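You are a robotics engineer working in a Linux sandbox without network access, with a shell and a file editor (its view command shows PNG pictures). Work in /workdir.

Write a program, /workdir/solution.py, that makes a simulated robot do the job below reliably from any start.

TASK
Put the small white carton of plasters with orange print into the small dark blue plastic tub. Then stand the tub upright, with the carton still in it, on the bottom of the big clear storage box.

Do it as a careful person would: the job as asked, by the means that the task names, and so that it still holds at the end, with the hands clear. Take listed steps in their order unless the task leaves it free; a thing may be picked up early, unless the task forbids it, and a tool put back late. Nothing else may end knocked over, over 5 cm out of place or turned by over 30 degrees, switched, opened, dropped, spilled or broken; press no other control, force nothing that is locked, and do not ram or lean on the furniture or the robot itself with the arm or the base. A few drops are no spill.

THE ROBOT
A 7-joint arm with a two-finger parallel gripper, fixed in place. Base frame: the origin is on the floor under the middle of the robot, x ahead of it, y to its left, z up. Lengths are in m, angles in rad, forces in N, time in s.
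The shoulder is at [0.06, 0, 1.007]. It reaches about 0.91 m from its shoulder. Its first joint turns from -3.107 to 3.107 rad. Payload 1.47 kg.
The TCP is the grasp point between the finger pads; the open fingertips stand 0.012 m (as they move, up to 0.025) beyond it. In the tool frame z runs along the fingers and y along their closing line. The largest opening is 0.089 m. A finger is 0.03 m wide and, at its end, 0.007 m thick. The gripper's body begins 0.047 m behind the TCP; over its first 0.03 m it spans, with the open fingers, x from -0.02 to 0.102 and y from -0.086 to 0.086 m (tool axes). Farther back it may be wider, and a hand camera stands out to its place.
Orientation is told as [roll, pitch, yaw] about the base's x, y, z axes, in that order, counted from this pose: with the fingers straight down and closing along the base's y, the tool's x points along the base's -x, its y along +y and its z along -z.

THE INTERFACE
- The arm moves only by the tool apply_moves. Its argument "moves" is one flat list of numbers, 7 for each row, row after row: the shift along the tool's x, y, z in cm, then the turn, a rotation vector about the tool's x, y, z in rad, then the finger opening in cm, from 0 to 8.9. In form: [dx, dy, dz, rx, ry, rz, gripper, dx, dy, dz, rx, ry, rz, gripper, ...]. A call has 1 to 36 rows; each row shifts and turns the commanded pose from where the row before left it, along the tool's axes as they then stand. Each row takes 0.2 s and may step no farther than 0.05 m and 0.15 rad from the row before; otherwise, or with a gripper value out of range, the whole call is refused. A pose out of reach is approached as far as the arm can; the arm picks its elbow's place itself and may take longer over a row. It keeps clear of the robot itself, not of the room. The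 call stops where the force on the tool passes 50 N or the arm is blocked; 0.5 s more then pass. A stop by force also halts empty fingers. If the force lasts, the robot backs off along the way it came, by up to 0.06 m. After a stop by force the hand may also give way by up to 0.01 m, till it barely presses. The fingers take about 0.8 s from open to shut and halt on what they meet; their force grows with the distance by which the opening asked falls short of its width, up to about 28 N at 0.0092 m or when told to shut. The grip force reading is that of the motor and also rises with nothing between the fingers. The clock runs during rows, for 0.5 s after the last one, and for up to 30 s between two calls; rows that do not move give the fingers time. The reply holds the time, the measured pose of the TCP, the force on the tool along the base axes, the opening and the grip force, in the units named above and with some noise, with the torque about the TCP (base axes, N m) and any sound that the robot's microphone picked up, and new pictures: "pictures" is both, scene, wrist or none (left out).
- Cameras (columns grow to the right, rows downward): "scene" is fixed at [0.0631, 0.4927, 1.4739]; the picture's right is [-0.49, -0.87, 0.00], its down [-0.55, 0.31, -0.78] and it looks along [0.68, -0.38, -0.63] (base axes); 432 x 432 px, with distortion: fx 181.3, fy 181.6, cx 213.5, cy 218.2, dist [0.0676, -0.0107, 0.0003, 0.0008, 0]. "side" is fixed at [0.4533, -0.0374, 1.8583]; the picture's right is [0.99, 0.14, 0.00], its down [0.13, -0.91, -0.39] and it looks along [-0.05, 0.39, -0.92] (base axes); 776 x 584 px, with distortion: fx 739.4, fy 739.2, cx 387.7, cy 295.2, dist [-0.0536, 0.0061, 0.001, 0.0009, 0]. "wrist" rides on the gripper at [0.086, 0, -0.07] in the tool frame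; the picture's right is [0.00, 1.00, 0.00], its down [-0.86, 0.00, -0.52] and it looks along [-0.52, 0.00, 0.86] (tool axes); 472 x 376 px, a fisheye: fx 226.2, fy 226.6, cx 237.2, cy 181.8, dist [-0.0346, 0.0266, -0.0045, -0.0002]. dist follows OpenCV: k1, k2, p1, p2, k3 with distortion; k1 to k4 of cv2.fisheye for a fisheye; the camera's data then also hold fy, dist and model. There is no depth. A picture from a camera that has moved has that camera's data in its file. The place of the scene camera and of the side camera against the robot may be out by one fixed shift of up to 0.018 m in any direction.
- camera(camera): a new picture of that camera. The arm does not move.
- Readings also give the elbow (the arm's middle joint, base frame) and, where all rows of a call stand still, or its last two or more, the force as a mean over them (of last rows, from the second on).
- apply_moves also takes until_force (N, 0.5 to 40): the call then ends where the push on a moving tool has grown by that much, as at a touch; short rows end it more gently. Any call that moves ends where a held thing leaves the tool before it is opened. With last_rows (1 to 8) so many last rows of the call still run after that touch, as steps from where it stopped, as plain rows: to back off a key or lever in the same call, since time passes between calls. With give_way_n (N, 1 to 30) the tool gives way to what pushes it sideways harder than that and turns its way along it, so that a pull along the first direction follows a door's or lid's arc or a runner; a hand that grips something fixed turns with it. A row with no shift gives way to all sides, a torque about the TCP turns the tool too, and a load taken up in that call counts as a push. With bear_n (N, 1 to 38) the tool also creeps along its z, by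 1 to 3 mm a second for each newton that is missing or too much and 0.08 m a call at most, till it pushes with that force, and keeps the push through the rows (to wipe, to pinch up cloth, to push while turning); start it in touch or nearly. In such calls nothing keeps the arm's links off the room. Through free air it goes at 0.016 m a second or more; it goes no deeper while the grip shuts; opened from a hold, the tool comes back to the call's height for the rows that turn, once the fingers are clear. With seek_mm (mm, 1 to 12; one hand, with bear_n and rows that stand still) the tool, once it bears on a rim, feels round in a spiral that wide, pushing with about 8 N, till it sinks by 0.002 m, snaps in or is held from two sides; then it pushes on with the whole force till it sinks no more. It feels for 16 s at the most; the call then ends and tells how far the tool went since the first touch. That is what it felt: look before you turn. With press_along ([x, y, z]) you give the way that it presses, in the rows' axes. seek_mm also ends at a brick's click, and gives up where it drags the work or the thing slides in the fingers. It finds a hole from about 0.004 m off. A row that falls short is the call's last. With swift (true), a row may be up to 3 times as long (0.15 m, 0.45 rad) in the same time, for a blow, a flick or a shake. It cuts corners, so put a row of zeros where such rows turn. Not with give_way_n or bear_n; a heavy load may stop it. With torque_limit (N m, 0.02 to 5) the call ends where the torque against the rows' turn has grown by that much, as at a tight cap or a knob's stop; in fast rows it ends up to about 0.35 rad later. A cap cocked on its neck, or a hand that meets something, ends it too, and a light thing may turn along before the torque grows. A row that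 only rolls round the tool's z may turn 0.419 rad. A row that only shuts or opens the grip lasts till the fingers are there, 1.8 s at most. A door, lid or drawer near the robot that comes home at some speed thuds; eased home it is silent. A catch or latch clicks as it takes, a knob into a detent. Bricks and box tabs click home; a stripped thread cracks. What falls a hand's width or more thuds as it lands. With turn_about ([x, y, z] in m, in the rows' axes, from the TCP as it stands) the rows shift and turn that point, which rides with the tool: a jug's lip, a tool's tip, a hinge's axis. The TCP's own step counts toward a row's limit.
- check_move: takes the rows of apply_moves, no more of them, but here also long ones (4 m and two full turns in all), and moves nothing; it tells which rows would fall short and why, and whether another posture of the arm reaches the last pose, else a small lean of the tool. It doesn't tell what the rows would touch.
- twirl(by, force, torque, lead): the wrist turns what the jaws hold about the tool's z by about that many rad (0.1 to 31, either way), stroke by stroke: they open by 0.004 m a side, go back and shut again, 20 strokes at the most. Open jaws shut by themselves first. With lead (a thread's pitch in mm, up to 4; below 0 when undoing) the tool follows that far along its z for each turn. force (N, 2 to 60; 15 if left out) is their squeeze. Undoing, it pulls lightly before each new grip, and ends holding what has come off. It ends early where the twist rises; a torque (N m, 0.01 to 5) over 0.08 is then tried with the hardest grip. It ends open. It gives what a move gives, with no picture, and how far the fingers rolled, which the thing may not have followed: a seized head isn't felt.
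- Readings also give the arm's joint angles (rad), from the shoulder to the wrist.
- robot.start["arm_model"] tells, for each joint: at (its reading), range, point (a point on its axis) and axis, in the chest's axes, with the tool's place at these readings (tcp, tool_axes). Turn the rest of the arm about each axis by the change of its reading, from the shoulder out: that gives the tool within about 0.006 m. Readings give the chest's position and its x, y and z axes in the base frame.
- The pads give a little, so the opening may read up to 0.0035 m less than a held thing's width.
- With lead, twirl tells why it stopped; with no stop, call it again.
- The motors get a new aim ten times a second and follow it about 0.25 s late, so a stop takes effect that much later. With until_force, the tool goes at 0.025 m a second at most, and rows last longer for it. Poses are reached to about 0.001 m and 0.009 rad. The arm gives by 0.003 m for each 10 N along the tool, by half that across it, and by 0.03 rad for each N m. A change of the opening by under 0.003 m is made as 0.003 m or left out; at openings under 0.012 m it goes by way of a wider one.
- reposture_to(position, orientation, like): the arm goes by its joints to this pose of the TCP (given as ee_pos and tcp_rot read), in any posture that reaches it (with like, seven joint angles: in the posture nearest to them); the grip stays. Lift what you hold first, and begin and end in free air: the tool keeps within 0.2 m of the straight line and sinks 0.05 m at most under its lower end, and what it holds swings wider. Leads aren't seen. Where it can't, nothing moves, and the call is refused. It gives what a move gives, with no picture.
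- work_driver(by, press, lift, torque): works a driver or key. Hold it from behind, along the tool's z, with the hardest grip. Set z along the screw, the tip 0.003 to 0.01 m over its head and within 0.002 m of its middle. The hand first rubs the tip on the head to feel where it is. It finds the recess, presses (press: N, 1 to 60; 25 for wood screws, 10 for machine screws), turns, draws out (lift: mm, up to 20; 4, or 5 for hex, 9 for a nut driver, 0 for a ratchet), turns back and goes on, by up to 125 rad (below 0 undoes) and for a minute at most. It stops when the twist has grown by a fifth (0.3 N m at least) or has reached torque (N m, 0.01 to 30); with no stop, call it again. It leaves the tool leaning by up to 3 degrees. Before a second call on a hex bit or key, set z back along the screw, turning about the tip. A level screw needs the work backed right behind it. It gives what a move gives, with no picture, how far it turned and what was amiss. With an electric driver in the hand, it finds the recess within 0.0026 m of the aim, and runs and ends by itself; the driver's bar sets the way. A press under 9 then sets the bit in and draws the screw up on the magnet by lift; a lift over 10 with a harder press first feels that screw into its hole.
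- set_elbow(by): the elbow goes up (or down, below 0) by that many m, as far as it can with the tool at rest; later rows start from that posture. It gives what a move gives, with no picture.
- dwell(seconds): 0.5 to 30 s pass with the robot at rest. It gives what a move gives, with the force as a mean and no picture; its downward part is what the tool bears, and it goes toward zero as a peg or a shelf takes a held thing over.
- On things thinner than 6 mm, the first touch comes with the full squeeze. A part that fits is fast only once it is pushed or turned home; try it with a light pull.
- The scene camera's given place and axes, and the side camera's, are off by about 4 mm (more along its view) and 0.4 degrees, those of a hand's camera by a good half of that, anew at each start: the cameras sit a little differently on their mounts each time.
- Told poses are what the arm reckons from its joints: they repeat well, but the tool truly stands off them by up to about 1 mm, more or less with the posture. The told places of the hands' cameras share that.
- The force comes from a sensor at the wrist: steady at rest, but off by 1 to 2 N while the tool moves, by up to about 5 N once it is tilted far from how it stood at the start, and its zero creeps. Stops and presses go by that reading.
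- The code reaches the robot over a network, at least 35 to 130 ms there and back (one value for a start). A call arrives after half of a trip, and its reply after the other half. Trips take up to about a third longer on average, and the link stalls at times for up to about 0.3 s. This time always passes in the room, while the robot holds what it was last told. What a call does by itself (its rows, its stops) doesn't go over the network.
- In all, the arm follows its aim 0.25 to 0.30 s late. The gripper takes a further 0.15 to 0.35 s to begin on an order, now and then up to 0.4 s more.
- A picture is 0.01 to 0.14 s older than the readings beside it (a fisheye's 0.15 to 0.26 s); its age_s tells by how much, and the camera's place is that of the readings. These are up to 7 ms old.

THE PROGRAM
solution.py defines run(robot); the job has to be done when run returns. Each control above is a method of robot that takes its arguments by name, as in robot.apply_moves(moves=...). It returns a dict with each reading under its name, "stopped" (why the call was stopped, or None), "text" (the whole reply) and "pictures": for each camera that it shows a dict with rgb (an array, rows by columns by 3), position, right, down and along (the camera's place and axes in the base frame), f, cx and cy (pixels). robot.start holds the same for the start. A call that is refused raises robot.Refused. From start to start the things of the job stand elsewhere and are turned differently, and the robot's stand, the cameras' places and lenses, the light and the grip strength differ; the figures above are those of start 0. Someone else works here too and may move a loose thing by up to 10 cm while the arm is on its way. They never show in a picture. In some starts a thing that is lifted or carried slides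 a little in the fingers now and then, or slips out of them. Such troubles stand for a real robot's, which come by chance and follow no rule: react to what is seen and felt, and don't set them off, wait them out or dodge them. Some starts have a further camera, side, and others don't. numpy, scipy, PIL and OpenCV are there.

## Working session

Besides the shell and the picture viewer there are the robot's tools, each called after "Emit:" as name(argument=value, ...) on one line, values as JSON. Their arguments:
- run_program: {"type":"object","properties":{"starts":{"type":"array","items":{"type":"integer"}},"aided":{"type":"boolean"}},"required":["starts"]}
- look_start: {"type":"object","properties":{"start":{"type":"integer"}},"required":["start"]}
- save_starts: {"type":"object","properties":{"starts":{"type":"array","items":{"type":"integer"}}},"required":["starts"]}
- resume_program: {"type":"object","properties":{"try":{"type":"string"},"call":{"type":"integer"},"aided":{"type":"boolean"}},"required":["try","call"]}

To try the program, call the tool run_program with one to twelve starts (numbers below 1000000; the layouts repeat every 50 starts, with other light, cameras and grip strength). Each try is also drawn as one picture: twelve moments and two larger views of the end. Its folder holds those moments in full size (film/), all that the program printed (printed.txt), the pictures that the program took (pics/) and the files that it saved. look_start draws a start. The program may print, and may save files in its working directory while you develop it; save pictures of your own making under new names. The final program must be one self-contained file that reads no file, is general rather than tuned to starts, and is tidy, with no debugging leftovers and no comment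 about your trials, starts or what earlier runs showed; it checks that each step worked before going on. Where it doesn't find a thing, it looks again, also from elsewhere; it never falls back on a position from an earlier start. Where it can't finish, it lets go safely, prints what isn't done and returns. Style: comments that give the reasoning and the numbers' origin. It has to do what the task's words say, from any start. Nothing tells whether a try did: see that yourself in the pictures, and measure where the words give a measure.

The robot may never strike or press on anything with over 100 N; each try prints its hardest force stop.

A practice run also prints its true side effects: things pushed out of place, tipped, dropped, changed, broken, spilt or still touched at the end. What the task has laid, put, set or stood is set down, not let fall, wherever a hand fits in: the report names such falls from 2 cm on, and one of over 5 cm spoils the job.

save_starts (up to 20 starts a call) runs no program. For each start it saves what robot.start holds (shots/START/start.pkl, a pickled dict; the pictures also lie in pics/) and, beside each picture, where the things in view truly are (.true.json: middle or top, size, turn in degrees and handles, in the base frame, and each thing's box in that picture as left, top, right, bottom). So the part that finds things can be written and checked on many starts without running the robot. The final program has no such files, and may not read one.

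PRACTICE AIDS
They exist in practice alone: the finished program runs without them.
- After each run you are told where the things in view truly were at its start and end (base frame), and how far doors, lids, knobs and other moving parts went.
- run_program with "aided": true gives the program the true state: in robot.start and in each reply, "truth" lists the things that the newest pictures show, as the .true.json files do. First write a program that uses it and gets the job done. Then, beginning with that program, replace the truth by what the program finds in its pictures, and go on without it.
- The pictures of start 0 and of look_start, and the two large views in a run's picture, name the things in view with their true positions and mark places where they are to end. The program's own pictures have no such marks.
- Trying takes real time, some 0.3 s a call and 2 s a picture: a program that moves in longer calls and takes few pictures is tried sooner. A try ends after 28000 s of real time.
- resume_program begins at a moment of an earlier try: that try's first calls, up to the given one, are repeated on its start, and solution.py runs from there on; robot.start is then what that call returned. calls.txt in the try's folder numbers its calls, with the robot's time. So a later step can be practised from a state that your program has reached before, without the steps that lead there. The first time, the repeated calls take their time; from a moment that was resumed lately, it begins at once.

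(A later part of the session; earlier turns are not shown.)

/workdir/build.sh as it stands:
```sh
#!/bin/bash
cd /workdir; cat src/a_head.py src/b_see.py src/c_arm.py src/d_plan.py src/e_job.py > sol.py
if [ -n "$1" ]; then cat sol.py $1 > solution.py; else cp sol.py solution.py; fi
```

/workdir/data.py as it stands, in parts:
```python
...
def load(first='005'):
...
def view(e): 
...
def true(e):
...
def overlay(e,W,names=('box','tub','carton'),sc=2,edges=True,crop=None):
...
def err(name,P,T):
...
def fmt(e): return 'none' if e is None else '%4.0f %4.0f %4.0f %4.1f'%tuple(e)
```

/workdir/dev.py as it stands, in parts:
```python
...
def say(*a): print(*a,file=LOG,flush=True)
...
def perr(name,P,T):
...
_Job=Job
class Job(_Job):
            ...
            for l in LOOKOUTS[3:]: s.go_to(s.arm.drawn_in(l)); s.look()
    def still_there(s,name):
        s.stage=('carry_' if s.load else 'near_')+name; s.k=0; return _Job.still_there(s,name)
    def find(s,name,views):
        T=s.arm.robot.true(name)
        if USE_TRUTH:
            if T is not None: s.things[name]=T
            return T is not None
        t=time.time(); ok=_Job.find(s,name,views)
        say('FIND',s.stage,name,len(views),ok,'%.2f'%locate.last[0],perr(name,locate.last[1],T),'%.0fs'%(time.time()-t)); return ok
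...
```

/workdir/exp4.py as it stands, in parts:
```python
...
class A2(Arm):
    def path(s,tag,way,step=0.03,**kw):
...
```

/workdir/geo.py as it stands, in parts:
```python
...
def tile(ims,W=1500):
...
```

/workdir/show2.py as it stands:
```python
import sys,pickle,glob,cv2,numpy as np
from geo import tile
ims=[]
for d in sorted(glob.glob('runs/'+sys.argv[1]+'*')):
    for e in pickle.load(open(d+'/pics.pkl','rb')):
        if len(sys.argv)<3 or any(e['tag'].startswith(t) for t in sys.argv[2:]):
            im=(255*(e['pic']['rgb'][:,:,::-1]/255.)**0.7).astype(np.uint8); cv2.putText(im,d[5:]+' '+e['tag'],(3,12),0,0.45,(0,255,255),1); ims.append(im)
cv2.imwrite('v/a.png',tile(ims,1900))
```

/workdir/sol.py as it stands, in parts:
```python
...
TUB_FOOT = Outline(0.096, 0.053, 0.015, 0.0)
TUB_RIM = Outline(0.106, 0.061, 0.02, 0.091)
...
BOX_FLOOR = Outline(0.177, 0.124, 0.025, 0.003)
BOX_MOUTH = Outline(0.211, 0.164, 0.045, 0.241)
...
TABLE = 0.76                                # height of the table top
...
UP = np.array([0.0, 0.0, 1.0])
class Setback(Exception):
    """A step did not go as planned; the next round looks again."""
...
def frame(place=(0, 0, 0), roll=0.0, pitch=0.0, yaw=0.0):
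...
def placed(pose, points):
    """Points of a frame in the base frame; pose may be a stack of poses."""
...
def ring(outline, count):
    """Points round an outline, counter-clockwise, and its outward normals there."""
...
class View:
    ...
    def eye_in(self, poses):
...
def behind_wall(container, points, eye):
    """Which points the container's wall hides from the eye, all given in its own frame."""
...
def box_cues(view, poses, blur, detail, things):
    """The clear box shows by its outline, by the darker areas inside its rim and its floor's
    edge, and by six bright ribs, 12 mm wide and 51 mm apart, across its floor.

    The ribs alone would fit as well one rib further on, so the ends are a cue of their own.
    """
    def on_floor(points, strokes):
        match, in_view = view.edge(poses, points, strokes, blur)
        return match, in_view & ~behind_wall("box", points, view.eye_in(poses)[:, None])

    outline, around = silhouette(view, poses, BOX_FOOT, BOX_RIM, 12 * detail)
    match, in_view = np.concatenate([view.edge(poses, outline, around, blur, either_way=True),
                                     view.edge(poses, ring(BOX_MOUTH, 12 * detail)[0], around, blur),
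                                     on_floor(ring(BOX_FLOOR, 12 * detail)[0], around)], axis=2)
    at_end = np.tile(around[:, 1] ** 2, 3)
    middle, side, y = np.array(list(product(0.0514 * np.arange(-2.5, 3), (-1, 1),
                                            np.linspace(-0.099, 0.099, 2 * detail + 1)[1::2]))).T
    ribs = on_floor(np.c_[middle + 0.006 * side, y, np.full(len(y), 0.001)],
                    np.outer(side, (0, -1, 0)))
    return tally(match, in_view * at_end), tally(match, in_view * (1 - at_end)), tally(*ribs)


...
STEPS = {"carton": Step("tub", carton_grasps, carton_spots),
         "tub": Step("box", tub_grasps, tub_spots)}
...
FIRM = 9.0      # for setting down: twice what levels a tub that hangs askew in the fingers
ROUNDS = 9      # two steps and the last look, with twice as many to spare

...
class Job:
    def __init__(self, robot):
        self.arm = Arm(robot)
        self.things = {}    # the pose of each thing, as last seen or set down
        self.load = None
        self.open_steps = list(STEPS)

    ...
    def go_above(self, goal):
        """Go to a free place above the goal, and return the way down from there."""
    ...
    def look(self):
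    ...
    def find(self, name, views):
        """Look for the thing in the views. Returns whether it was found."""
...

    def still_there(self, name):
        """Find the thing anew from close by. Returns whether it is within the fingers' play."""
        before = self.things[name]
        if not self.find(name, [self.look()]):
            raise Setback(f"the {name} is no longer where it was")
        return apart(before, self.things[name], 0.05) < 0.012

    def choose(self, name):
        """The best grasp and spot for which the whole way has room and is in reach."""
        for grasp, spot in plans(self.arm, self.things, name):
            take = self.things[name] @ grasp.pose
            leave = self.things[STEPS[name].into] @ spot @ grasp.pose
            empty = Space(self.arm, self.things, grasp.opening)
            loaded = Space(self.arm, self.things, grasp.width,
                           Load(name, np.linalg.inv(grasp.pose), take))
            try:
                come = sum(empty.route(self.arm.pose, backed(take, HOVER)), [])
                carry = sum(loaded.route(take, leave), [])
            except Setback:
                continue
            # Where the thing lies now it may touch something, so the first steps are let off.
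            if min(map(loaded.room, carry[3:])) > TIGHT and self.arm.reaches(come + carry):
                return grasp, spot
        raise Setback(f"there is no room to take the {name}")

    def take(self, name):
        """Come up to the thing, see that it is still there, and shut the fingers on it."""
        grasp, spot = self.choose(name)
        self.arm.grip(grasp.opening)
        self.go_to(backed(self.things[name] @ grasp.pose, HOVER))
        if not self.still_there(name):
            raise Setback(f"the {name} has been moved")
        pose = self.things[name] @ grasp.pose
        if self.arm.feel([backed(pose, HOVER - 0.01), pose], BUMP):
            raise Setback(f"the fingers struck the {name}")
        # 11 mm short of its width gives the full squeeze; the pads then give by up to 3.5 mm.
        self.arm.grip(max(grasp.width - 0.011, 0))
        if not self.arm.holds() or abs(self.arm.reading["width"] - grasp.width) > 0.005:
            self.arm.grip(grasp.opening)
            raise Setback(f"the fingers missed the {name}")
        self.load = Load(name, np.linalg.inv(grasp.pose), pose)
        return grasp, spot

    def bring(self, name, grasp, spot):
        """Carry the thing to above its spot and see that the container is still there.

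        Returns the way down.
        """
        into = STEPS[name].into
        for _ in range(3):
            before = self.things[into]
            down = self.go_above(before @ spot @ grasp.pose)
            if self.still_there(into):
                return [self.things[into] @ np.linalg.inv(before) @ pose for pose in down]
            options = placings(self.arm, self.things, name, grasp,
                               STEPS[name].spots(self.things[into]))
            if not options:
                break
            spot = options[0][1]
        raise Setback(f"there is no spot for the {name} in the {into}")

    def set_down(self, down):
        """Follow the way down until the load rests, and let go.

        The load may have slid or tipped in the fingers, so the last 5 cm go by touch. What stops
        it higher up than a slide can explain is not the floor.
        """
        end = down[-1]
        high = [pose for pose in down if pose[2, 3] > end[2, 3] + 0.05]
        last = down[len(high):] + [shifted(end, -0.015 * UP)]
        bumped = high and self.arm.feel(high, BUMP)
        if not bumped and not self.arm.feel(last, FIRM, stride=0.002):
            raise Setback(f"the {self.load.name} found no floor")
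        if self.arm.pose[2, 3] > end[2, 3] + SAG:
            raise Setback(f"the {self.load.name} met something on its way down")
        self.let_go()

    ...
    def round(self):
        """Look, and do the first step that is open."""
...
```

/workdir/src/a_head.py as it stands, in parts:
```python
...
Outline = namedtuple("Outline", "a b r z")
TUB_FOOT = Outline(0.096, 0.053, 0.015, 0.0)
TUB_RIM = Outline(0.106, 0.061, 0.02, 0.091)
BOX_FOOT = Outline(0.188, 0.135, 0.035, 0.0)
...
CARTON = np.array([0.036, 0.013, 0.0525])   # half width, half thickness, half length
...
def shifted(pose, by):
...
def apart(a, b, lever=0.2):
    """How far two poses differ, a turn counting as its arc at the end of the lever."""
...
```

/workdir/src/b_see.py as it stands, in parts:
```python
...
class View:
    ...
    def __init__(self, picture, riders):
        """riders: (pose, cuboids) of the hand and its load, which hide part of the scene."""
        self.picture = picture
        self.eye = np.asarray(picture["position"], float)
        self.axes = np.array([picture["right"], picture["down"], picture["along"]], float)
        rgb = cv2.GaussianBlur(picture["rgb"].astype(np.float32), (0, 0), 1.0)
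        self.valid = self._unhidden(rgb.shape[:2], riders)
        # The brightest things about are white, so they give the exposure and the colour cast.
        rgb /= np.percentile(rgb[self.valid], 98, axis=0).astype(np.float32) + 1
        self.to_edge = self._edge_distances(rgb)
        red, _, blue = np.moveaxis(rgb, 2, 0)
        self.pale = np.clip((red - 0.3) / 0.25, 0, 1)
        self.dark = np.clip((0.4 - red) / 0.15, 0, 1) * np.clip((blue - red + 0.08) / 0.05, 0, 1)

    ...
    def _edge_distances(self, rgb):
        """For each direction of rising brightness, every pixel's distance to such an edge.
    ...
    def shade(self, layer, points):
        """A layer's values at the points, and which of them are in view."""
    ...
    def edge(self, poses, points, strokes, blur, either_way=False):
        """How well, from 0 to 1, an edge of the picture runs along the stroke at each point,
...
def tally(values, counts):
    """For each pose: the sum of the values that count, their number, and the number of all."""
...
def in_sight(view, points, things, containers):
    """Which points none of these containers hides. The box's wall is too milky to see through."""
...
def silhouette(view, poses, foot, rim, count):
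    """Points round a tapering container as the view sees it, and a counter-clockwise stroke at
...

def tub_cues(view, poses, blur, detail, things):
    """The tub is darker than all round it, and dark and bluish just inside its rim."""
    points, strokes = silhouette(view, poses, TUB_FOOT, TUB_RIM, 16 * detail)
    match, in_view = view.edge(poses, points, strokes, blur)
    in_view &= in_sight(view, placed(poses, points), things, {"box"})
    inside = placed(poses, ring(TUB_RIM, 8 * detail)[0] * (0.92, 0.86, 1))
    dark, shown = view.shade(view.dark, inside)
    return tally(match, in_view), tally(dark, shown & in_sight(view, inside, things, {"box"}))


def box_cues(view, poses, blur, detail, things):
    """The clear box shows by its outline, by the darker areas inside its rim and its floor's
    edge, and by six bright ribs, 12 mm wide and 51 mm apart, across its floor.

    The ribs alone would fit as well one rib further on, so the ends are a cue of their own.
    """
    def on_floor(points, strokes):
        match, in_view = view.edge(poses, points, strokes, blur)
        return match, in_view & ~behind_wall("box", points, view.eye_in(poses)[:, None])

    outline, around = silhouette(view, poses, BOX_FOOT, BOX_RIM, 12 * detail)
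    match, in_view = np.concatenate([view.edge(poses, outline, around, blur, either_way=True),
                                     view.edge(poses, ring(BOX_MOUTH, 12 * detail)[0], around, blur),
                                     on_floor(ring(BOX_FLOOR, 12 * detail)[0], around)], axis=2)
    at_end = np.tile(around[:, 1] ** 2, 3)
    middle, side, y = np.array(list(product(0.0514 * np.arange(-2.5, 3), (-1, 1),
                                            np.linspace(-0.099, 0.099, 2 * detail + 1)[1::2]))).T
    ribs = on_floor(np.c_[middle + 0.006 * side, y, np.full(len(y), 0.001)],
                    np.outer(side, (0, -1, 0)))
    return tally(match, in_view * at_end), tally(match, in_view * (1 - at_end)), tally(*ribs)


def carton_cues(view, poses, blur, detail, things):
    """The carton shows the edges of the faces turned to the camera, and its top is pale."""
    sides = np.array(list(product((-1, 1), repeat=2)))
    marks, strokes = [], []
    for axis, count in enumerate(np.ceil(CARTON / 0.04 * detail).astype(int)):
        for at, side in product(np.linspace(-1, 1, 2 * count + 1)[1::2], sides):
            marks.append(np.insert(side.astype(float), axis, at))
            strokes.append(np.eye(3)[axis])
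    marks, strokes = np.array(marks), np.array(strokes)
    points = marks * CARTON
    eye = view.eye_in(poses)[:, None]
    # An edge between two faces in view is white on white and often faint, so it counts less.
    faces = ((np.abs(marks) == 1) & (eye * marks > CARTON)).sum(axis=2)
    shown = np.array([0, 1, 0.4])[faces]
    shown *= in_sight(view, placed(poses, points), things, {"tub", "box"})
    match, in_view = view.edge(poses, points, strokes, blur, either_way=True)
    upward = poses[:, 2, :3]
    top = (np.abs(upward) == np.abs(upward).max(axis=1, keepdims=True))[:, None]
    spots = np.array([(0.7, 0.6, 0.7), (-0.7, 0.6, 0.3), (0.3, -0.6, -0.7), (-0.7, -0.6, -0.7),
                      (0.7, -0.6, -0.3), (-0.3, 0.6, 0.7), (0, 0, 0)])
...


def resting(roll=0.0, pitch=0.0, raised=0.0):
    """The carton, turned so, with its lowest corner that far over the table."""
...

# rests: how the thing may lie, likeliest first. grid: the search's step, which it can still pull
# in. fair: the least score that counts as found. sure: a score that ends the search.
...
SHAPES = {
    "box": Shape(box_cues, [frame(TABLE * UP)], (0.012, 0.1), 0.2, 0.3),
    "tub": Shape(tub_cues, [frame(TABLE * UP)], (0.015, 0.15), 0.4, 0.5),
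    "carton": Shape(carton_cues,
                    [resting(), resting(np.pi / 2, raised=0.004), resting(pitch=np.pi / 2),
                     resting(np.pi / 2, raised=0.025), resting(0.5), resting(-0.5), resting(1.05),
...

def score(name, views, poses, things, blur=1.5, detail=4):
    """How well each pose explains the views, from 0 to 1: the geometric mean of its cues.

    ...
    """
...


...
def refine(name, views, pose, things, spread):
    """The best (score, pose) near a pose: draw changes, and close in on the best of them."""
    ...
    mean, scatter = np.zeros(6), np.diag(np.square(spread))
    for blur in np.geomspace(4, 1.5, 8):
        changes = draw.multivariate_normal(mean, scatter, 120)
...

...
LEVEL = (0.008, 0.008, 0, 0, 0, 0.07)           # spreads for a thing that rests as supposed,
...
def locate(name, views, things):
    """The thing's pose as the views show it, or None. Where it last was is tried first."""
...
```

```bash
cd /workdir && python3 - <<'E'
p='/workdir/src/a_head.py'; s=open(p).read()
s=s.replace("TUB_FOOT = Outline(0.096, 0.053, 0.015, 0.0)","TUB_FOOT = Outline(0.099, 0.054, 0.015, 0.0)").replace("TUB_RIM = Outline(0.106, 0.061, 0.02, 0.091)","TUB_RIM = Outline(0.105, 0.062, 0.017, 0.09)")
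open(p,'w').write(s)
p='/workdir/src/b_see.py'; s=open(p).read()
s=s.replace("    points = marks * CARTON\n","    points = marks * (CARTON - 0.0013)      # its edges are rounded\n")
open(p,'w').write(s)
E
./build.sh; cat > v/t16.py <<'E'
# local confirmation from one close view: score/err at the true place, and score left when the thing is supposed elsewhere
import sys,time; sys.path.insert(0,'/workdir')
from data import *
D=load(sys.argv[1]); rng=np.random.default_rng(1)
for e in D:
    n={'near_carton0':'carton','near_tub0':'tub','carry_tub0':'tub','carry_box0':'box'}.get(e['tag'])
    if not n: continue
    T=true(e); V=[view(e)]; seed=T[n].copy(); seed[2,3]=SHAPES[n].rests[0][2,3]; W={k:T[k] for k in T if not(e.get('load') and k in('carton',e['load'][0]))}
    f=refine(n,V,shifted(seed,(0.004,-0.003,0)),W,LEVEL); out=[]
    for d in(0.025,0.05,0.09):
      for a in np.arange(0,6.2,np.pi/4):
        s=shifted(seed,(d*np.cos(a),d*np.sin(a),0)); g=refine(n,V,s,W,LEVEL)
        if apart(g[1],s,0.05)<0.012: out.append((g[0],d,a))
    print('%-12s %-12s %.2f %s  unnoticed: %s'%(e['run'],e['tag'],f[0],fmt(err(n,f[1],T[n])),' '.join('%.2f(%.0f,%.0f)'%(s,d*1000,np.degrees(a)) for s,d,a in sorted(out)[::-1][:3])),flush=True)
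E
python3 v/t16.py 012 & python3 v/t12.py 012 tub,carton s0_,s1_,s2_ > v/o.txt; wait; cat v/o.txt
```

```text
012_start21  near_carton0 0.76    1    2    0  0.4  unnoticed: 0.48(50,315) 0.43(25,225) 0.35(90,225)
012_start21  carry_tub0   0.78    2    3    0  0.2  unnoticed: 0.38(50,90)
012_start21  near_tub0    0.72   13    4    0  0.2  unnoticed: 0.71(25,0) 0.69(90,0) 0.45(90,180)
012_start21  carry_box0   0.57   -1    1    0  0.3  unnoticed: 0.36(50,0) 0.25(50,270) 0.23(50,180)
014_start25  near_carton0 0.75   -2    1    0  0.4  unnoticed: 0.51(50,90)
014_start25  carry_tub0   0.77   -1    1    0  0.2  unnoticed: 0.57(50,0) 0.55(90,0)
014_start25  near_tub0    0.69   -6   -0    0  0.5  unnoticed: 0.58(90,0) 0.55(50,0) 0.45(90,180)
014_start25  carry_box0   0.57   -4    1    0  0.7  unnoticed: 0.40(50,0) 0.33(90,0) 0.31(50,180)
014_start62  near_carton0 0.65   -1   -0    0  0.1  unnoticed: 0.52(90,315) 0.50(90,270)
014_start62  carry_tub0   0.74   -5    1    0  0.7  unnoticed: 0.56(50,0) 0.48(90,180) 0.23(90,270)
014_start62  near_tub0    0.73    8    1    0  0.7  unnoticed: 0.65(50,0) 0.64(90,0) 0.46(90,180)
014_start62  carry_box0   0.60   -4   -3    0  0.3  unnoticed: 0.42(50,0) 0.33(50,180) 0.26(90,90)
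012_start21  s0_     | true 0.81    1    3    0  0.1 found 0.82 false - 6s | true 0.88    1    1    0  0.1 found 0.88 false 0.64  501 -270    0 12.8 11s
012_start21  s1_     | true 0.77    1    3    0  0.0 found 0.78 false - 6s | true 0.86   -0    2    0  2.5 found 0.83 false 0.59  295  188   -2 57.6 11s
012_start21  s2_     | true 0.79    2    3    0  0.1 found 0.75 false 0.57   46  -35   -4 85.8 5s | true 0.80    1    5    0  1.3 found 0.78 false 0.65  249 -519   -6 48.8 10s
014_start25  s0_     | true 0.76   -4    0    0  0.2 found 0.76 false 0.51  343   89    0 73.2 5s | true 0.83   -3    0    0  0.6 found 0.84 false 0.67  414  352    0 49.6 10s
014_start25  s1_     | true 0.74   -4    0    0  0.3 found 0.73 false 0.46  363   93    0 88.7 5s | true 0.82   -3    1    0  0.2 found 0.79 false 0.67  206  368   -2 44.8 11s
014_start25  s2_     | true 0.88   -5   -1    0  0.1 found 0.91 false 0.48  309 -144   -4 87.7 5s | true 0.83   -6   -1    0  0.4 found 0.80 false 0.65  149  129   -6 40.4 11s
014_start62  s0_     | true 0.76   -1   -2    0  0.1 found 0.76 false 0.56  348   87    0 70.0 6s | true 0.84   -2   -1    0  0.7 found 0.86 false 0.63  485 -346    0 11.4 11s
014_start62  s1_     | true 0.76   -1   -3    0  0.2 found 0.76 false 0.57  350   89    0 71.3 6s | true 0.85   -2   -1    0  1.5 found 0.81 false 0.71   -3  -10   -2 20.6 11s
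014_start62  s2_     | true 0.88   -3   -0    0  0.6 found 0.82 false 0.56  296 -145   -4 75.2 5s | true 0.84   -2   -1    0  0.7 found 0.83 false 0.62  265 -354   -6 68.1 11s
```

```bash
cd /workdir && python3 - <<'E'
p='/workdir/src/b_see.py'; s=open(p).read()
old=s[s.index("def tub_cues("):s.index("def box_cues(")]
new='''def tub_cues(view, poses, blur, detail, things):
    """The tub is darker than all round it, and dark and bluish just inside its rim. Where its
    wall faces the camera, the rim is a second edge, dark on dark."""
    outline, around = silhouette(view, poses, TUB_FOOT, TUB_RIM, 16 * detail)
    rim = ring(TUB_RIM, 16 * detail)[0]
    match, in_view = np.concatenate([view.edge(poses, outline, around, blur),
                                     view.edge(poses, rim, around, blur, either_way=True)], axis=2)
    points = np.hstack([placed(poses, outline), placed(poses, rim)])
    in_view *= in_sight(view, points, things, {"box"})
    in_view[:, len(rim):] *= outline[..., 2] == 0
    inside = placed(poses, rim[::2] * (0.92, 0.86, 1))
    dark, seen = view.shade(view.dark, inside)
    return tally(match, in_view), tally(dark, seen & in_sight(view, inside, things, {"box"}))


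'''
s=s.replace(old,new)
s=s.replace("for blur in np.geomspace(4, 1.5, 8):","for blur in np.maximum(np.geomspace(4, 1, 12), 1.5):")
open(p,'w').write(s)
E
./build.sh; python3 v/t16.py 012 & python3 v/t12.py 012 tub s0_,s1_,s2_ > v/o.txt; wait; cat v/o.txt
cat > v/t13.py <<'E'
import sys,time; sys.path.insert(0,'/workdir')
from data import *
from geo import tile
D=load('012'); ims=[]
for e in D:
    if e['tag']=='near_tub0' or (e['tag']=='near_carton0' and e['run']=='014_start62'):
        T=true(e); ims.append(overlay(e,T,names=(e['tag'][5:-1],))[:660])
cv2.imwrite('v/a.png',tile(ims,1900))
E
python3 v/t13.py
```

```text
012_start21  near_carton0 0.76    1    2    0  0.4  unnoticed: 0.50(50,315) 0.44(25,225) 0.38(90,225)
012_start21  carry_tub0   0.72    1    3    0  0.1  unnoticed: 0.45(90,90)
012_start21  near_tub0    0.71    0    4    0  0.5  unnoticed: 0.61(50,0) 0.59(90,0) 0.45(90,180)
012_start21  carry_box0   0.57   -1    1    0  0.4  unnoticed: 0.36(50,0) 0.25(50,270) 0.23(50,180)
014_start25  near_carton0 0.77   -1    0    0  0.8  unnoticed: 0.50(50,90)
014_start25  carry_tub0   0.73   -0    0    0  0.0  unnoticed: 0.36(90,45)
014_start25  near_tub0    0.68   -3   -1    0  0.4  unnoticed: 0.55(50,0) 0.54(90,0) 0.44(90,180)
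014_start25  carry_box0   0.58   -4    1    0  0.7  unnoticed: 0.40(50,0) 0.35(90,0) 0.31(50,180)
014_start62  near_carton0 0.69   -1   -1    0  0.1  unnoticed: 0.52(90,270) 0.51(90,315)
014_start62  carry_tub0   0.70   -5    1    0  0.7  unnoticed: 0.52(50,0) 0.45(90,180) 0.43(90,90)
014_start62  near_tub0    0.70   -3    1    0  1.4  unnoticed: 0.62(50,0) 0.46(90,180)
014_start62  carry_box0   0.60   -4   -3    0  0.4  unnoticed: 0.43(50,0) 0.33(50,180) 0.26(90,90)
012_start21  s0_     | true 0.80   -2    3    0  0.0 found 0.80 false 0.55 -411 -226    0 85.6 11s
012_start21  s1_     | true 0.76   -1    3    0  0.0 found 0.77 false 0.55 -411 -226    0 85.4 12s
012_start21  s2_     | true 0.76   -0    3    0  0.5 found 0.73 false 0.55 -461 -460   -4 89.1 10s
014_start25  s0_     | true 0.75   -5    1    0  0.2 found 0.75 false 0.52 -277  -36    0 87.5 10s
014_start25  s1_     | true 0.74   -4    1    0  0.2 found 0.73 false 0.51 -276  -41    0 86.3 10s
014_start25  s2_     | true 0.83   -5   -1    0  0.5 found 0.87 false 0.52 -329 -279   -4 89.8 10s
014_start62  s0_     | true 0.76   -2   -1    0  0.7 found 0.76 false 0.57 -352 -177    0 85.5 11s
014_start62  s1_     | true 0.75   -2   -1    0  0.1 found 0.75 false 0.54  351   89    0 71.7 11s
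014_start62  s2_     | true 0.84   -3   -0    0  0.5 found 0.79 false 0.58 -410 -412   -4 89.7 10s
```

View /workdir/v/a.png

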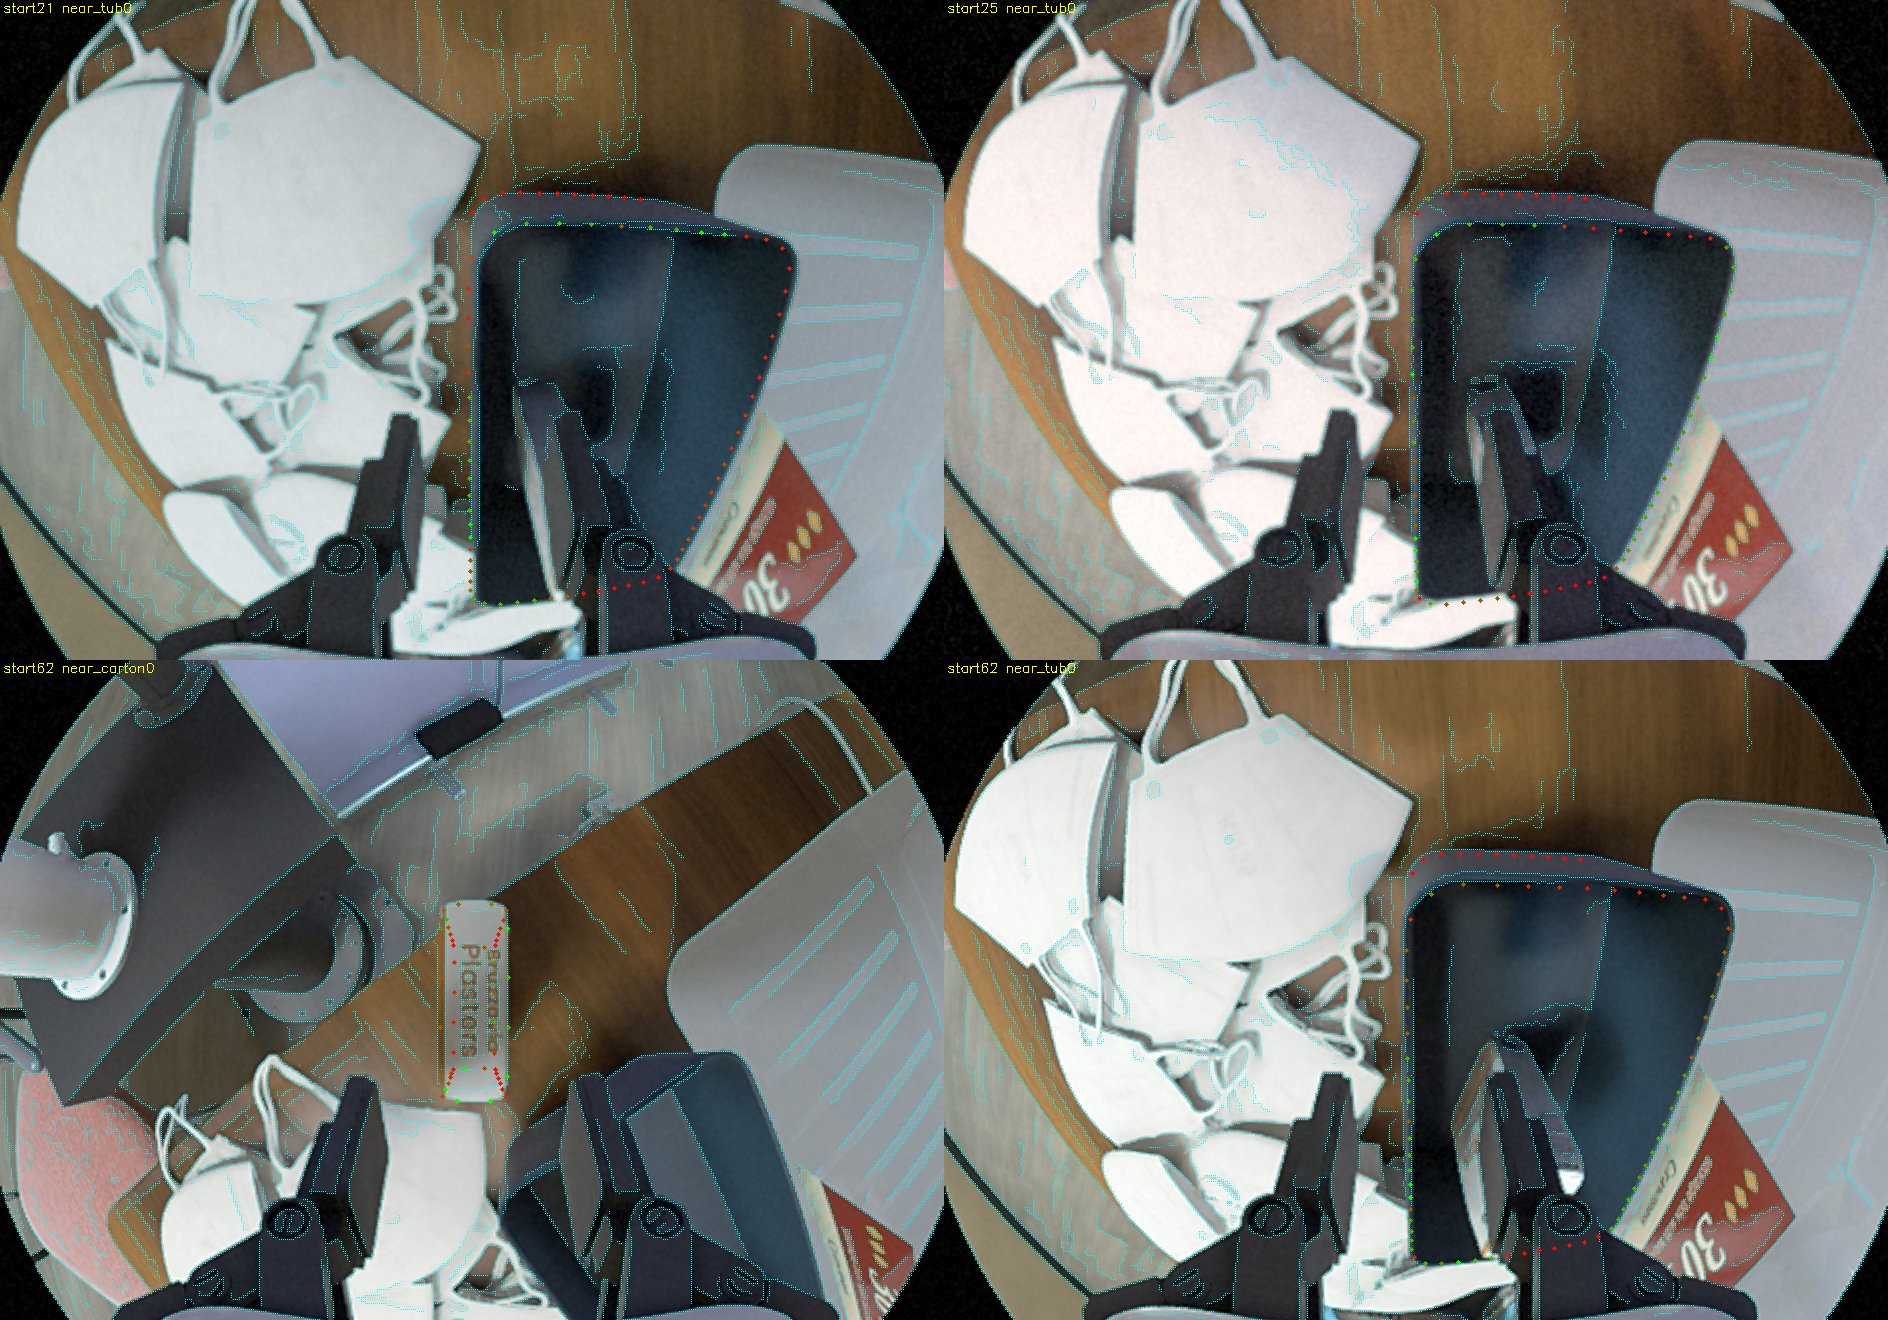

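```bash
cd /workdir && python3 - <<'E'
p='/workdir/src/b_see.py'; s=open(p).read()
s=s.replace("        self.to_edge = self._edge_distances(rgb)\n","        self.to_edge = self._edge_distances(1.6 * np.sqrt(rgb + 0.05))   # shadows lifted\n")
s=s.replace("self.pale = np.clip((red - 0.3) / 0.25, 0, 1)","self.pale = np.clip((np.minimum(red, blue + 0.1) - 0.25) / 0.2, 0, 1)")
open(p,'w').write(s)
E
./build.sh; python3 v/t16.py 012 & python3 v/t12.py 012 box,tub,carton s0_,s2_ > v/o.txt; wait; cut -c1-250 v/o.txt | sed 's/ \+/ /g'
```

```text
012_start21  near_carton0 0.73    0    2    0  1.8  unnoticed: 0.52(50,315) 0.49(90,225)
012_start21  carry_tub0   0.76   -0    3    0  0.3  unnoticed: 0.61(90,180) 0.52(50,90) 0.38(90,225)
012_start21  near_tub0    0.72   -0    4    0  0.2  unnoticed: 0.64(50,0) 0.63(90,0) 0.46(90,180)
012_start21  carry_box0   0.55   -1    1    0  0.4  unnoticed: 0.35(50,0) 0.26(50,270) 0.22(50,180)
014_start25  near_carton0 0.75   -2    1    0  0.1  unnoticed: 0.57(50,225)
014_start25  carry_tub0   0.68   -2    0    0  1.1  unnoticed: 0.61(50,180) 0.55(90,180) 0.52(50,0)
014_start25  near_tub0    0.62   -9    0    0  0.2  unnoticed: 0.61(50,0) 0.58(90,0) 0.47(90,180)
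014_start25  carry_box0   0.56   -4    2    0  0.7  unnoticed: 0.41(50,0) 0.35(90,0) 0.31(50,180)
014_start62  near_carton0 0.74   -1    0    0  2.7  unnoticed: 0.57(50,135) 0.56(90,270) 0.52(50,315)
014_start62  carry_tub0   0.74   -4    1    0  0.2  unnoticed: 0.60(25,0) 0.48(90,180) 0.42(90,90)
014_start62  near_tub0    0.72   -3    1    0  1.4  unnoticed: 0.63(50,0) 0.62(90,0) 0.48(90,180)
014_start62  carry_box0   0.60   -4   -3    0  0.5  unnoticed: 0.44(50,0) 0.33(50,180) 0.26(90,90)
012_start21 s0_ | true 0.60 0 2 0 0.0 found 0.61 false 0.49 52 1 0 0.4 12s | true 0.83 0 3 0 0.1 found 0.83 false 0.54 -399 -225 0 85.6 10s | true 0.87 0 1 0 0.5 found 0.86 false 0.67 335 79 0 4.7
012_start21 s2_ | true 0.43 -1 4 0 1.0 found 0.43 false 0.32 56 -5 0 3.6 14s | true 0.75 -0 2 0 0.4 found 0.73 false 0.56 -450 -459 -4 89.7 10s | true 0.81 4 5 0 2.7 found 0.79 false 0.71 36 -85 -6 87.9
014_start25 s0_ | true 0.62 -3 0 0 0.5 found 0.62 false 0.37 -159 3 0 0.0 14s | true 0.74 -6 2 0 0.0 found 0.74 false 0.52 -303 -134 0 85.9 11s | true 0.83 -3 1 0 0.3 found 0.83 false 0.68 -31 360 0 84.6
014_start25 s2_ | true 0.47 -5 0 0 0.2 found 0.47 false 0.34 -108 2 0 0.4 15s | true 0.82 -6 -1 0 0.8 found 0.86 false 0.50 -356 -371 -4 87.9 10s | true 0.82 -6 -2 0 2.3 found 0.78 false 0.68 -296 98 -6 81.5
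014_start62 s0_ | true 0.63 -3 -1 0 0.4 found 0.64 false 0.43 -54 -1 0 0.3 14s | true 0.79 -3 -1 0 0.4 found 0.79 false 0.54 350 89 0 71.0 11s | true 0.84 -2 -1 0 1.0 found 0.84 false 0.66 539 -120 0 66.3
014_start62 s2_ | true 0.50 -4 -0 0 0.9 found 0.50 false 0.32 -55 -0 0 0.4 12s | true 0.85 -3 -0 0 0.5 found 0.82 false 0.58 -410 -412 -4 89.6 9s | true 0.83 -1 -0 0 3.6 found 0.81 false 0.70 -298 142 -6 72.9 
```

```bash
cd /workdir && python3 - <<'E'
p='/workdir/src/b_see.py'; s=open(p).read()
s=s.replace("self._edge_distances(1.6 * np.sqrt(rgb + 0.05))   # shadows lifted","self._edge_distances(rgb)")
old=s[s.index("# rests: how the thing may lie"):s.index("def score(")]
new='''# rests: how the thing may lie, likeliest first. grid: steps in place and turn from which a fit
# still pulls in. The rest are scores: fair is a little over what clutter gets by chance, sure is
# what only the thing itself gets, and close is the same bar as fair for a single close view.
Shape = namedtuple("Shape", "cues rests grid fair sure close")
SHAPES = {
    "box": Shape(box_cues, [frame(TABLE * UP)], (0.012, 0.1), 0.38, 0.58, 0.48),
    "tub": Shape(tub_cues, [frame(TABLE * UP)], (0.015, 0.15), 0.62, 0.68, 0.63),
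    "carton": Shape(carton_cues,
                    [resting(), resting(np.pi / 2, raised=0.004), resting(pitch=np.pi / 2),
                     resting(np.pi / 2, raised=0.025), resting(0.5), resting(-0.5), resting(1.05),
                     resting(-1.05)], (0.01, 0.2), 0.7, 0.77, 0.62),
}


'''
s=s.replace(old,new)
open(p,'w').write(s)
E
./build.sh; python3 v/t16.py 012 & 
cat > v/t9.py <<'E'
import sys,time; sys.path.insert(0,'/workdir')
from data import *
D=load(sys.argv[1]); runs=sorted({e['run'] for e in D})
for run in runs:
  G={e['tag']:e for e in D if e['run']==run}
  for st in sys.argv[2].split(','):
    tags=[st+str(k) for k in range(3)]
    if not all(t in G for t in tags): continue
    V=[view(G[t]) for t in tags]; T=true(G[tags[-1]]); W=dict(box=T['box'],tub=T['tub']); t=time.time(); P=locate('carton',V,W)
    print('%-13s %-7s %.2f %s %.0fs'%(run,st,locate.last[0],fmt(err('carton',locate.last[1],T['carton'])),time.time()-t),G[tags[-1]]['T']['box of plasters'],np.round(Rotation.from_matrix(locate.last[1][:3,:3]).as_euler('xyz',degrees=True)),flush=True)
E
python3 v/t9.py 008 lying,in,after > v/o.txt; wait; sed "s/'name': 'box of plasters', //; s/'size': \[[^]]*\], //" v/o.txt
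```

```text
012_start21  near_carton0 0.77    1    2    0  0.4  unnoticed: 0.54(50,315) 0.43(90,225)
012_start21  carry_tub0   0.72    1    3    0  0.1  unnoticed: 0.45(90,90)
012_start21  near_tub0    0.71    0    4    0  0.5  unnoticed: 0.61(50,0) 0.59(90,0) 0.45(90,180)
012_start21  carry_box0   0.57   -1    1    0  0.4  unnoticed: 0.36(50,0) 0.25(50,270) 0.23(50,180)
014_start25  near_carton0 0.77   -1    0    0  0.8  unnoticed: 0.52(50,90)
014_start25  carry_tub0   0.73   -0    0    0  0.0  unnoticed: 0.36(90,45)
014_start25  near_tub0    0.68   -3   -1    0  0.4  unnoticed: 0.55(50,0) 0.54(90,0) 0.44(90,180)
014_start25  carry_box0   0.58   -4    1    0  0.7  unnoticed: 0.40(50,0) 0.35(90,0) 0.31(50,180)
014_start62  near_carton0 0.73   -1   -1    0  0.0  unnoticed: 0.50(90,270)
014_start62  carry_tub0   0.70   -5    1    0  0.7  unnoticed: 0.52(50,0) 0.45(90,180) 0.43(90,90)
014_start62  near_tub0    0.70   -3    1    0  1.4  unnoticed: 0.62(50,0) 0.46(90,180)
014_start62  carry_box0   0.60   -4   -3    0  0.4  unnoticed: 0.43(50,0) 0.33(50,180) 0.26(90,90)
008_start0    after   0.85   -2   -6    0  0.3 16s {'centre': [0.361, 0.258, 0.812], 'yaw': 168.0, 'tilt': 0, 'foot_top_z': [0.76, 0.865]} [  0.   0. 168.]
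008_start1    after   0.89   -1   -1    0  0.6 15s {'centre': [0.33, 0.279, 0.812], 'yaw': -166.0, 'tilt': 0, 'foot_top_z': [0.76, 0.865]} [ 0.  0. 13.]
008_start2    after   0.88    0   -0    0  0.9 17s {'centre': [0.364, 0.193, 0.812], 'yaw': 164.0, 'tilt': 0, 'foot_top_z': [0.76, 0.865]} [  0.   0. 165.]
008_start4    after   0.86    0   -3    0  0.2 14s {'centre': [0.298, 0.22, 0.812], 'yaw': -153.0, 'tilt': 0, 'foot_top_z': [0.76, 0.865]} [ 0.  0. 27.]
009_start1    lying   0.87    1   -1    4  0.6 24s {'centre': [0.322, 0.338, 0.773], 'yaw': -175.0, 'tilt': 90, 'foot_top_z': [0.76, 0.786]} [90.  0.  4.]
009_start2    lying   0.86    0   -0    0  1.0 23s {'centre': [0.355, 0.15, 0.777], 'yaw': 172.0, 'tilt': 89, 'foot_top_z': [0.76, 0.794]} [90.  0. -8.]
010_start12   lying   0.81  417  278  780 78.0 101s {'centre': [0.335, 0.071, 0.013], 'yaw': -140.0, 'tilt': 90, 'foot_top_z': [0.0, 0.026]} [-51. -14. 103.]
010_start2    lying   0.86    0    0    0  1.0 24s {'centre': [0.356, 0.15, 0.777], 'yaw': 173.0, 'tilt': 89, 'foot_top_z': [0.76, 0.794]} [90.  0. -7.]
010_start2    in      0.84    0   -0   -2  0.9 13s {'centre': [0.58, 0.228, 0.815], 'yaw': -15.0, 'tilt': 0, 'foot_top_z': [0.763, 0.868]} [  0.   0. 164.]
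```

```bash
cd /workdir && python3 - <<'E'
p='/workdir/src/b_see.py'; s=open(p).read()
s=s.replace('''        return match, in_view & ~behind_wall("box", points, view.eye_in(poses)[:, None])
''','''        in_view &= view.shade(view.dark, placed(poses, points))[0] < 0.5    # else under the tub
        return match, in_view & ~behind_wall("box", points, view.eye_in(poses)[:, None])
''')
s=s.replace("(0.012, 0.1), 0.38, 0.58, 0.48)","(0.012, 0.1), 0.4, 0.58, 0.48)")
s=s.replace('''    match, in_view = np.concatenate([view.edge(poses, outline, around, blur, either_way=True),
                                     view.edge(poses, ring(BOX_MOUTH, 12 * detail)[0], around, blur),
                                     on_floor(ring(BOX_FLOOR, 12 * detail)[0], around)], axis=2)
''','''    mouth, floor = (ring(edge, 12 * detail)[0] for edge in (BOX_MOUTH, BOX_FLOOR))
    match, in_view = np.concatenate([view.edge(poses, outline, around, blur, either_way=True),
                                     view.edge(poses, mouth, around, blur),
                                     on_floor(floor, around)], axis=2)
''')
open(p,'w').write(s)
p='/workdir/src/e_job.py'; s=open(p).read()
old=s[s.index("    def still_there(self, name):"):s.index("    def choose(self, name):")]
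new='''    def confirm(self, name):
        """See from close by that the thing is still there, and correct its pose.

        One close view can mislead, in the hand's shadow for instance. So if the survey after a
        doubt has found the thing in its old place, the survey counts.
        """
        before = self.things[name]
        merit, pose = refine(name, [self.look()], before, self.things, LEVEL)
        if merit > SHAPES[name].close and apart(before, pose, 0.05) < PLAY:
            self.things[name] = pose
        elif name not in self.doubted or apart(before, self.doubted[name], 0.05) > PLAY:
            self.doubted[name] = before
            raise Setback(f"the {name} seems to have been moved")

'''
s=s.replace(old,new)
s=s.replace('''        if not self.still_there(name):
            raise Setback(f"the {name} has been moved")
''','''        self.confirm(name)
''')
old=s[s.index("    def bring(self, name, grasp, spot):"):s.index("    def set_down(self, down):")]
new='''    def bring(self, name, grasp, spot):
        """Carry the thing to above its spot and see that the container is still there.

        Returns the way down.
        """
        into = STEPS[name].into
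        before = self.things[into]
        down = self.go_above(before @ spot @ grasp.pose)
        self.confirm(into)
        return [self.things[into] @ np.linalg.inv(before) @ pose for pose in down]

'''
s=s.replace(old,new)
s=s.replace('''        self.load = None
        self.open_steps''','''        self.doubted = {}   # where a close look failed to show a thing
        self.load = None
        self.open_steps''')
s=s.replace('''ROUNDS = 9 ''','''PLAY = 0.01     # a thing seen no farther than this from where it was has not been moved
ROUNDS = 9 ''')
open(p,'w').write(s)

p='/workdir/dev6.py'; s=open(p).read()
old=s[s.index("    def still_there(s,name):"):s.index("    def find(s,name,views):")]
new='''    def confirm(s,name):
        global refine
        s.stage=('carry_' if s.load else 'near_')+name; s.k=0; old=refine
        def spy(*a):
            f=old(*a); say('CONFIRM',s.stage,'%.2f'%f[0],perr(name,f[1],s.arm.robot.true(name)),'moved %.0f'%(1000*apart(a[2],f[1],0.05))); return f
        refine=spy
        try: _Job.confirm(s,name)
        finally: refine=old
'''
s=s.replace(old,new)
open(p,'w').write(s)
E
cp dev6.py dev.py; ./build.sh dev.py; awk 'length>100' sol.py; python3 v/t12.py 012 box s2_,carry_box
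cat > summ2.py <<'E'
import sys,glob,re
for d in sorted(glob.glob('/workdir/runs/'+sys.argv[1]+'*')):
    print('==',d.split('/')[-1]); F=[]
    for l in open(d+'/log.txt'):
        l=re.sub(' +',' ',l.strip())
        if l.startswith('FIND'):
            w=l.split(); print(' ' if w[2]!='box' else w[1],w[2],'' if w[3]=='3' else w[3]+'v','' if w[4]=='True' else 'MISS',*w[5:],end='\n' if w[2]=='carton' else ' |')
        elif l.startswith(('CONFIRM','SETBACK')) or 'Error' in l or 'REACH' in l or (len(sys.argv)>2 and l.startswith('CHOSE')): print(' ',l[:130])
        elif 'stopped' in l: w=l.split(); print('  stop',w[2],*w[4:7],l[l.index('stopped'):][15:])
E
```

```text
012_start21  s2_     | true 0.53   -1    4    0  1.0 found 0.53 false 0.37   55   -4    0  3.2 18s
012_start21  carry_box  | true 0.57   -1    1    0  0.4 found 0.57 false 0.42 -104    3    0  0.1 5s
014_start25  s2_     | true 0.57   -5    0    0  0.2 found 0.57 false 0.42   48    0    0  0.6 20s
014_start25  carry_box  | true 0.57   -4    2    0  0.7 found 0.57 false 0.41   48    1    0  0.5 5s
014_start62  s2_     | true 0.62   -4    0    0  0.9 found 0.62 false 0.51   49    0    0  0.7 16s
014_start62  carry_box  | true 0.60   -4   -3    0  0.4 found 0.61 false 0.43   49   -3    0  0.1 7s
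```

Emit:
run_program(starts=[14], aided=true)

```text
start 14: the program ran to its end; ended at 207 s after 69 calls; force stops 0; side effects: none; picture: runs/015_start14/film.png
truly, at the start (base frame, m): box of plasters middle [0.374, 0.206, 0.812], turned 175.0 degrees; small plastic tub middle [0.54, 0.232, 0.805], turned -4.0 degrees; storage box top [0.597, 0.449, 0.764], turned -1.0 degrees; left box latch middle [0.35, 0.452, 0.972], turned to 150.1 degrees (shut 0.0, open 150.0); storage box middle [0.597, 0.449, 0.882], turned -1.0 degrees; face mask middle [0.389, 0.106, 0.774], its own corners [[0.314, 0.105, 0.761], [0.429, 0.18, 0.772], [0.458, 0.041, 0.788], [0.324, 0.08, 0.764]], 100% lying open; face mask middle [0.471, 0.12, 0.772], its own corners [[0.535, 0.16, 0.762], [0.402, 0.172, 0.761], [0.454, 0.026, 0.772], [0.541, 0.142, 0.782]], 100% lying open
truly, at the end (base frame, m): box of plasters middle [0.639, 0.432, 0.819], turned -172.0 degrees; small plastic tub middle [0.599, 0.45, 0.809], turned -1.0 degrees; storage box top [0.597, 0.449, 0.764], turned -1.0 degrees; left box latch middle [0.35, 0.452, 0.972], turned to 150.1 degrees (shut 0.0, open 150.0); storage box middle [0.597, 0.449, 0.882], turned -1.0 degrees; storage box lid middle [0.601, 0.703, 0.907], turned -1.0 degrees; right box latch middle [0.837, 0.446, 0.968], turned to 176.0 degrees (shut 0.0, open 150.0)
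truly, parts that move: left box latch turns from 0 (shut) to 150 (open) degrees: 150.1 at the start, 150.1 to 150.1 on the way, 150.1 at the end; right box latch turns from 0 (shut) to 150 (open) degrees: 176 at the start, 176 to 176 on the way, 176 at the end; power strip switch turns from -12 (shut) to 12 (open) degrees: -12 at the start, -12 to -12 on the way, -12 at the end
Done: the tub stands in the box with the carton in it.
```

```bash
cd /workdir && python3 summ2.py 015 c
```

```text
== 015_start14
s0_ box   0.65 -5 0 0 0.5 15s |  tub   0.79 -5 1 0 0.2 15s |  carton   0.85 -3 -1 0 2.1 15s
  CHOSE carton 0.026 [0. 0. 0.03] [ 0. -0.26 -0.12] [ 0.04 -0.016] [ 0. -0.26 0.08] t 12.7
  CONFIRM near_carton 0.80 -2 0 0 0.2 moved 2
  CONFIRM carry_tub 0.75 -2 -0 0 0.3 moved 4
  stop 9.0 [0.5771, 0.2115, 0.8464] 5: the force on the tool
s1_ box   0.65 -4 -0 0 0.4 0s |  tub   0.78 -5 0 0 0.1 2s |  carton   0.82 -5 -0 1 0.5 1s
  CHOSE tub 0.003 [-0.06 -0.058 0.065] [ 0.09 0. -0.07] [0. 0.] [ 0.09 0. -0.01] t 7.1
  CONFIRM near_tub 0.72 -5 1 0 1.0 moved 1
  CONFIRM carry_box 0.60 -4 -0 0 0.3 moved 0
  stop 9.0 [0.5337, 0.3906, 0.8293] 36: the force on the tool
s2_ box   0.62 -5 0 0 0.5 1s |  tub   0.86 -5 -0 0 0.7 2s |  carton   0.81 -4 -1 1 0.2 1s
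```

```bash
cd /workdir
mkdir -p bak && cp -r src bak/src_015 && ./build.sh dev.py && tail -n 3 solution.py
```

```text
    try: _run(r); say('END',r.T)
    except Exception: say(traceback.format_exc()); print(traceback.format_exc()[-300:])
    finally: pickle.dump(r.pics,open('pics.pkl','wb'))
```

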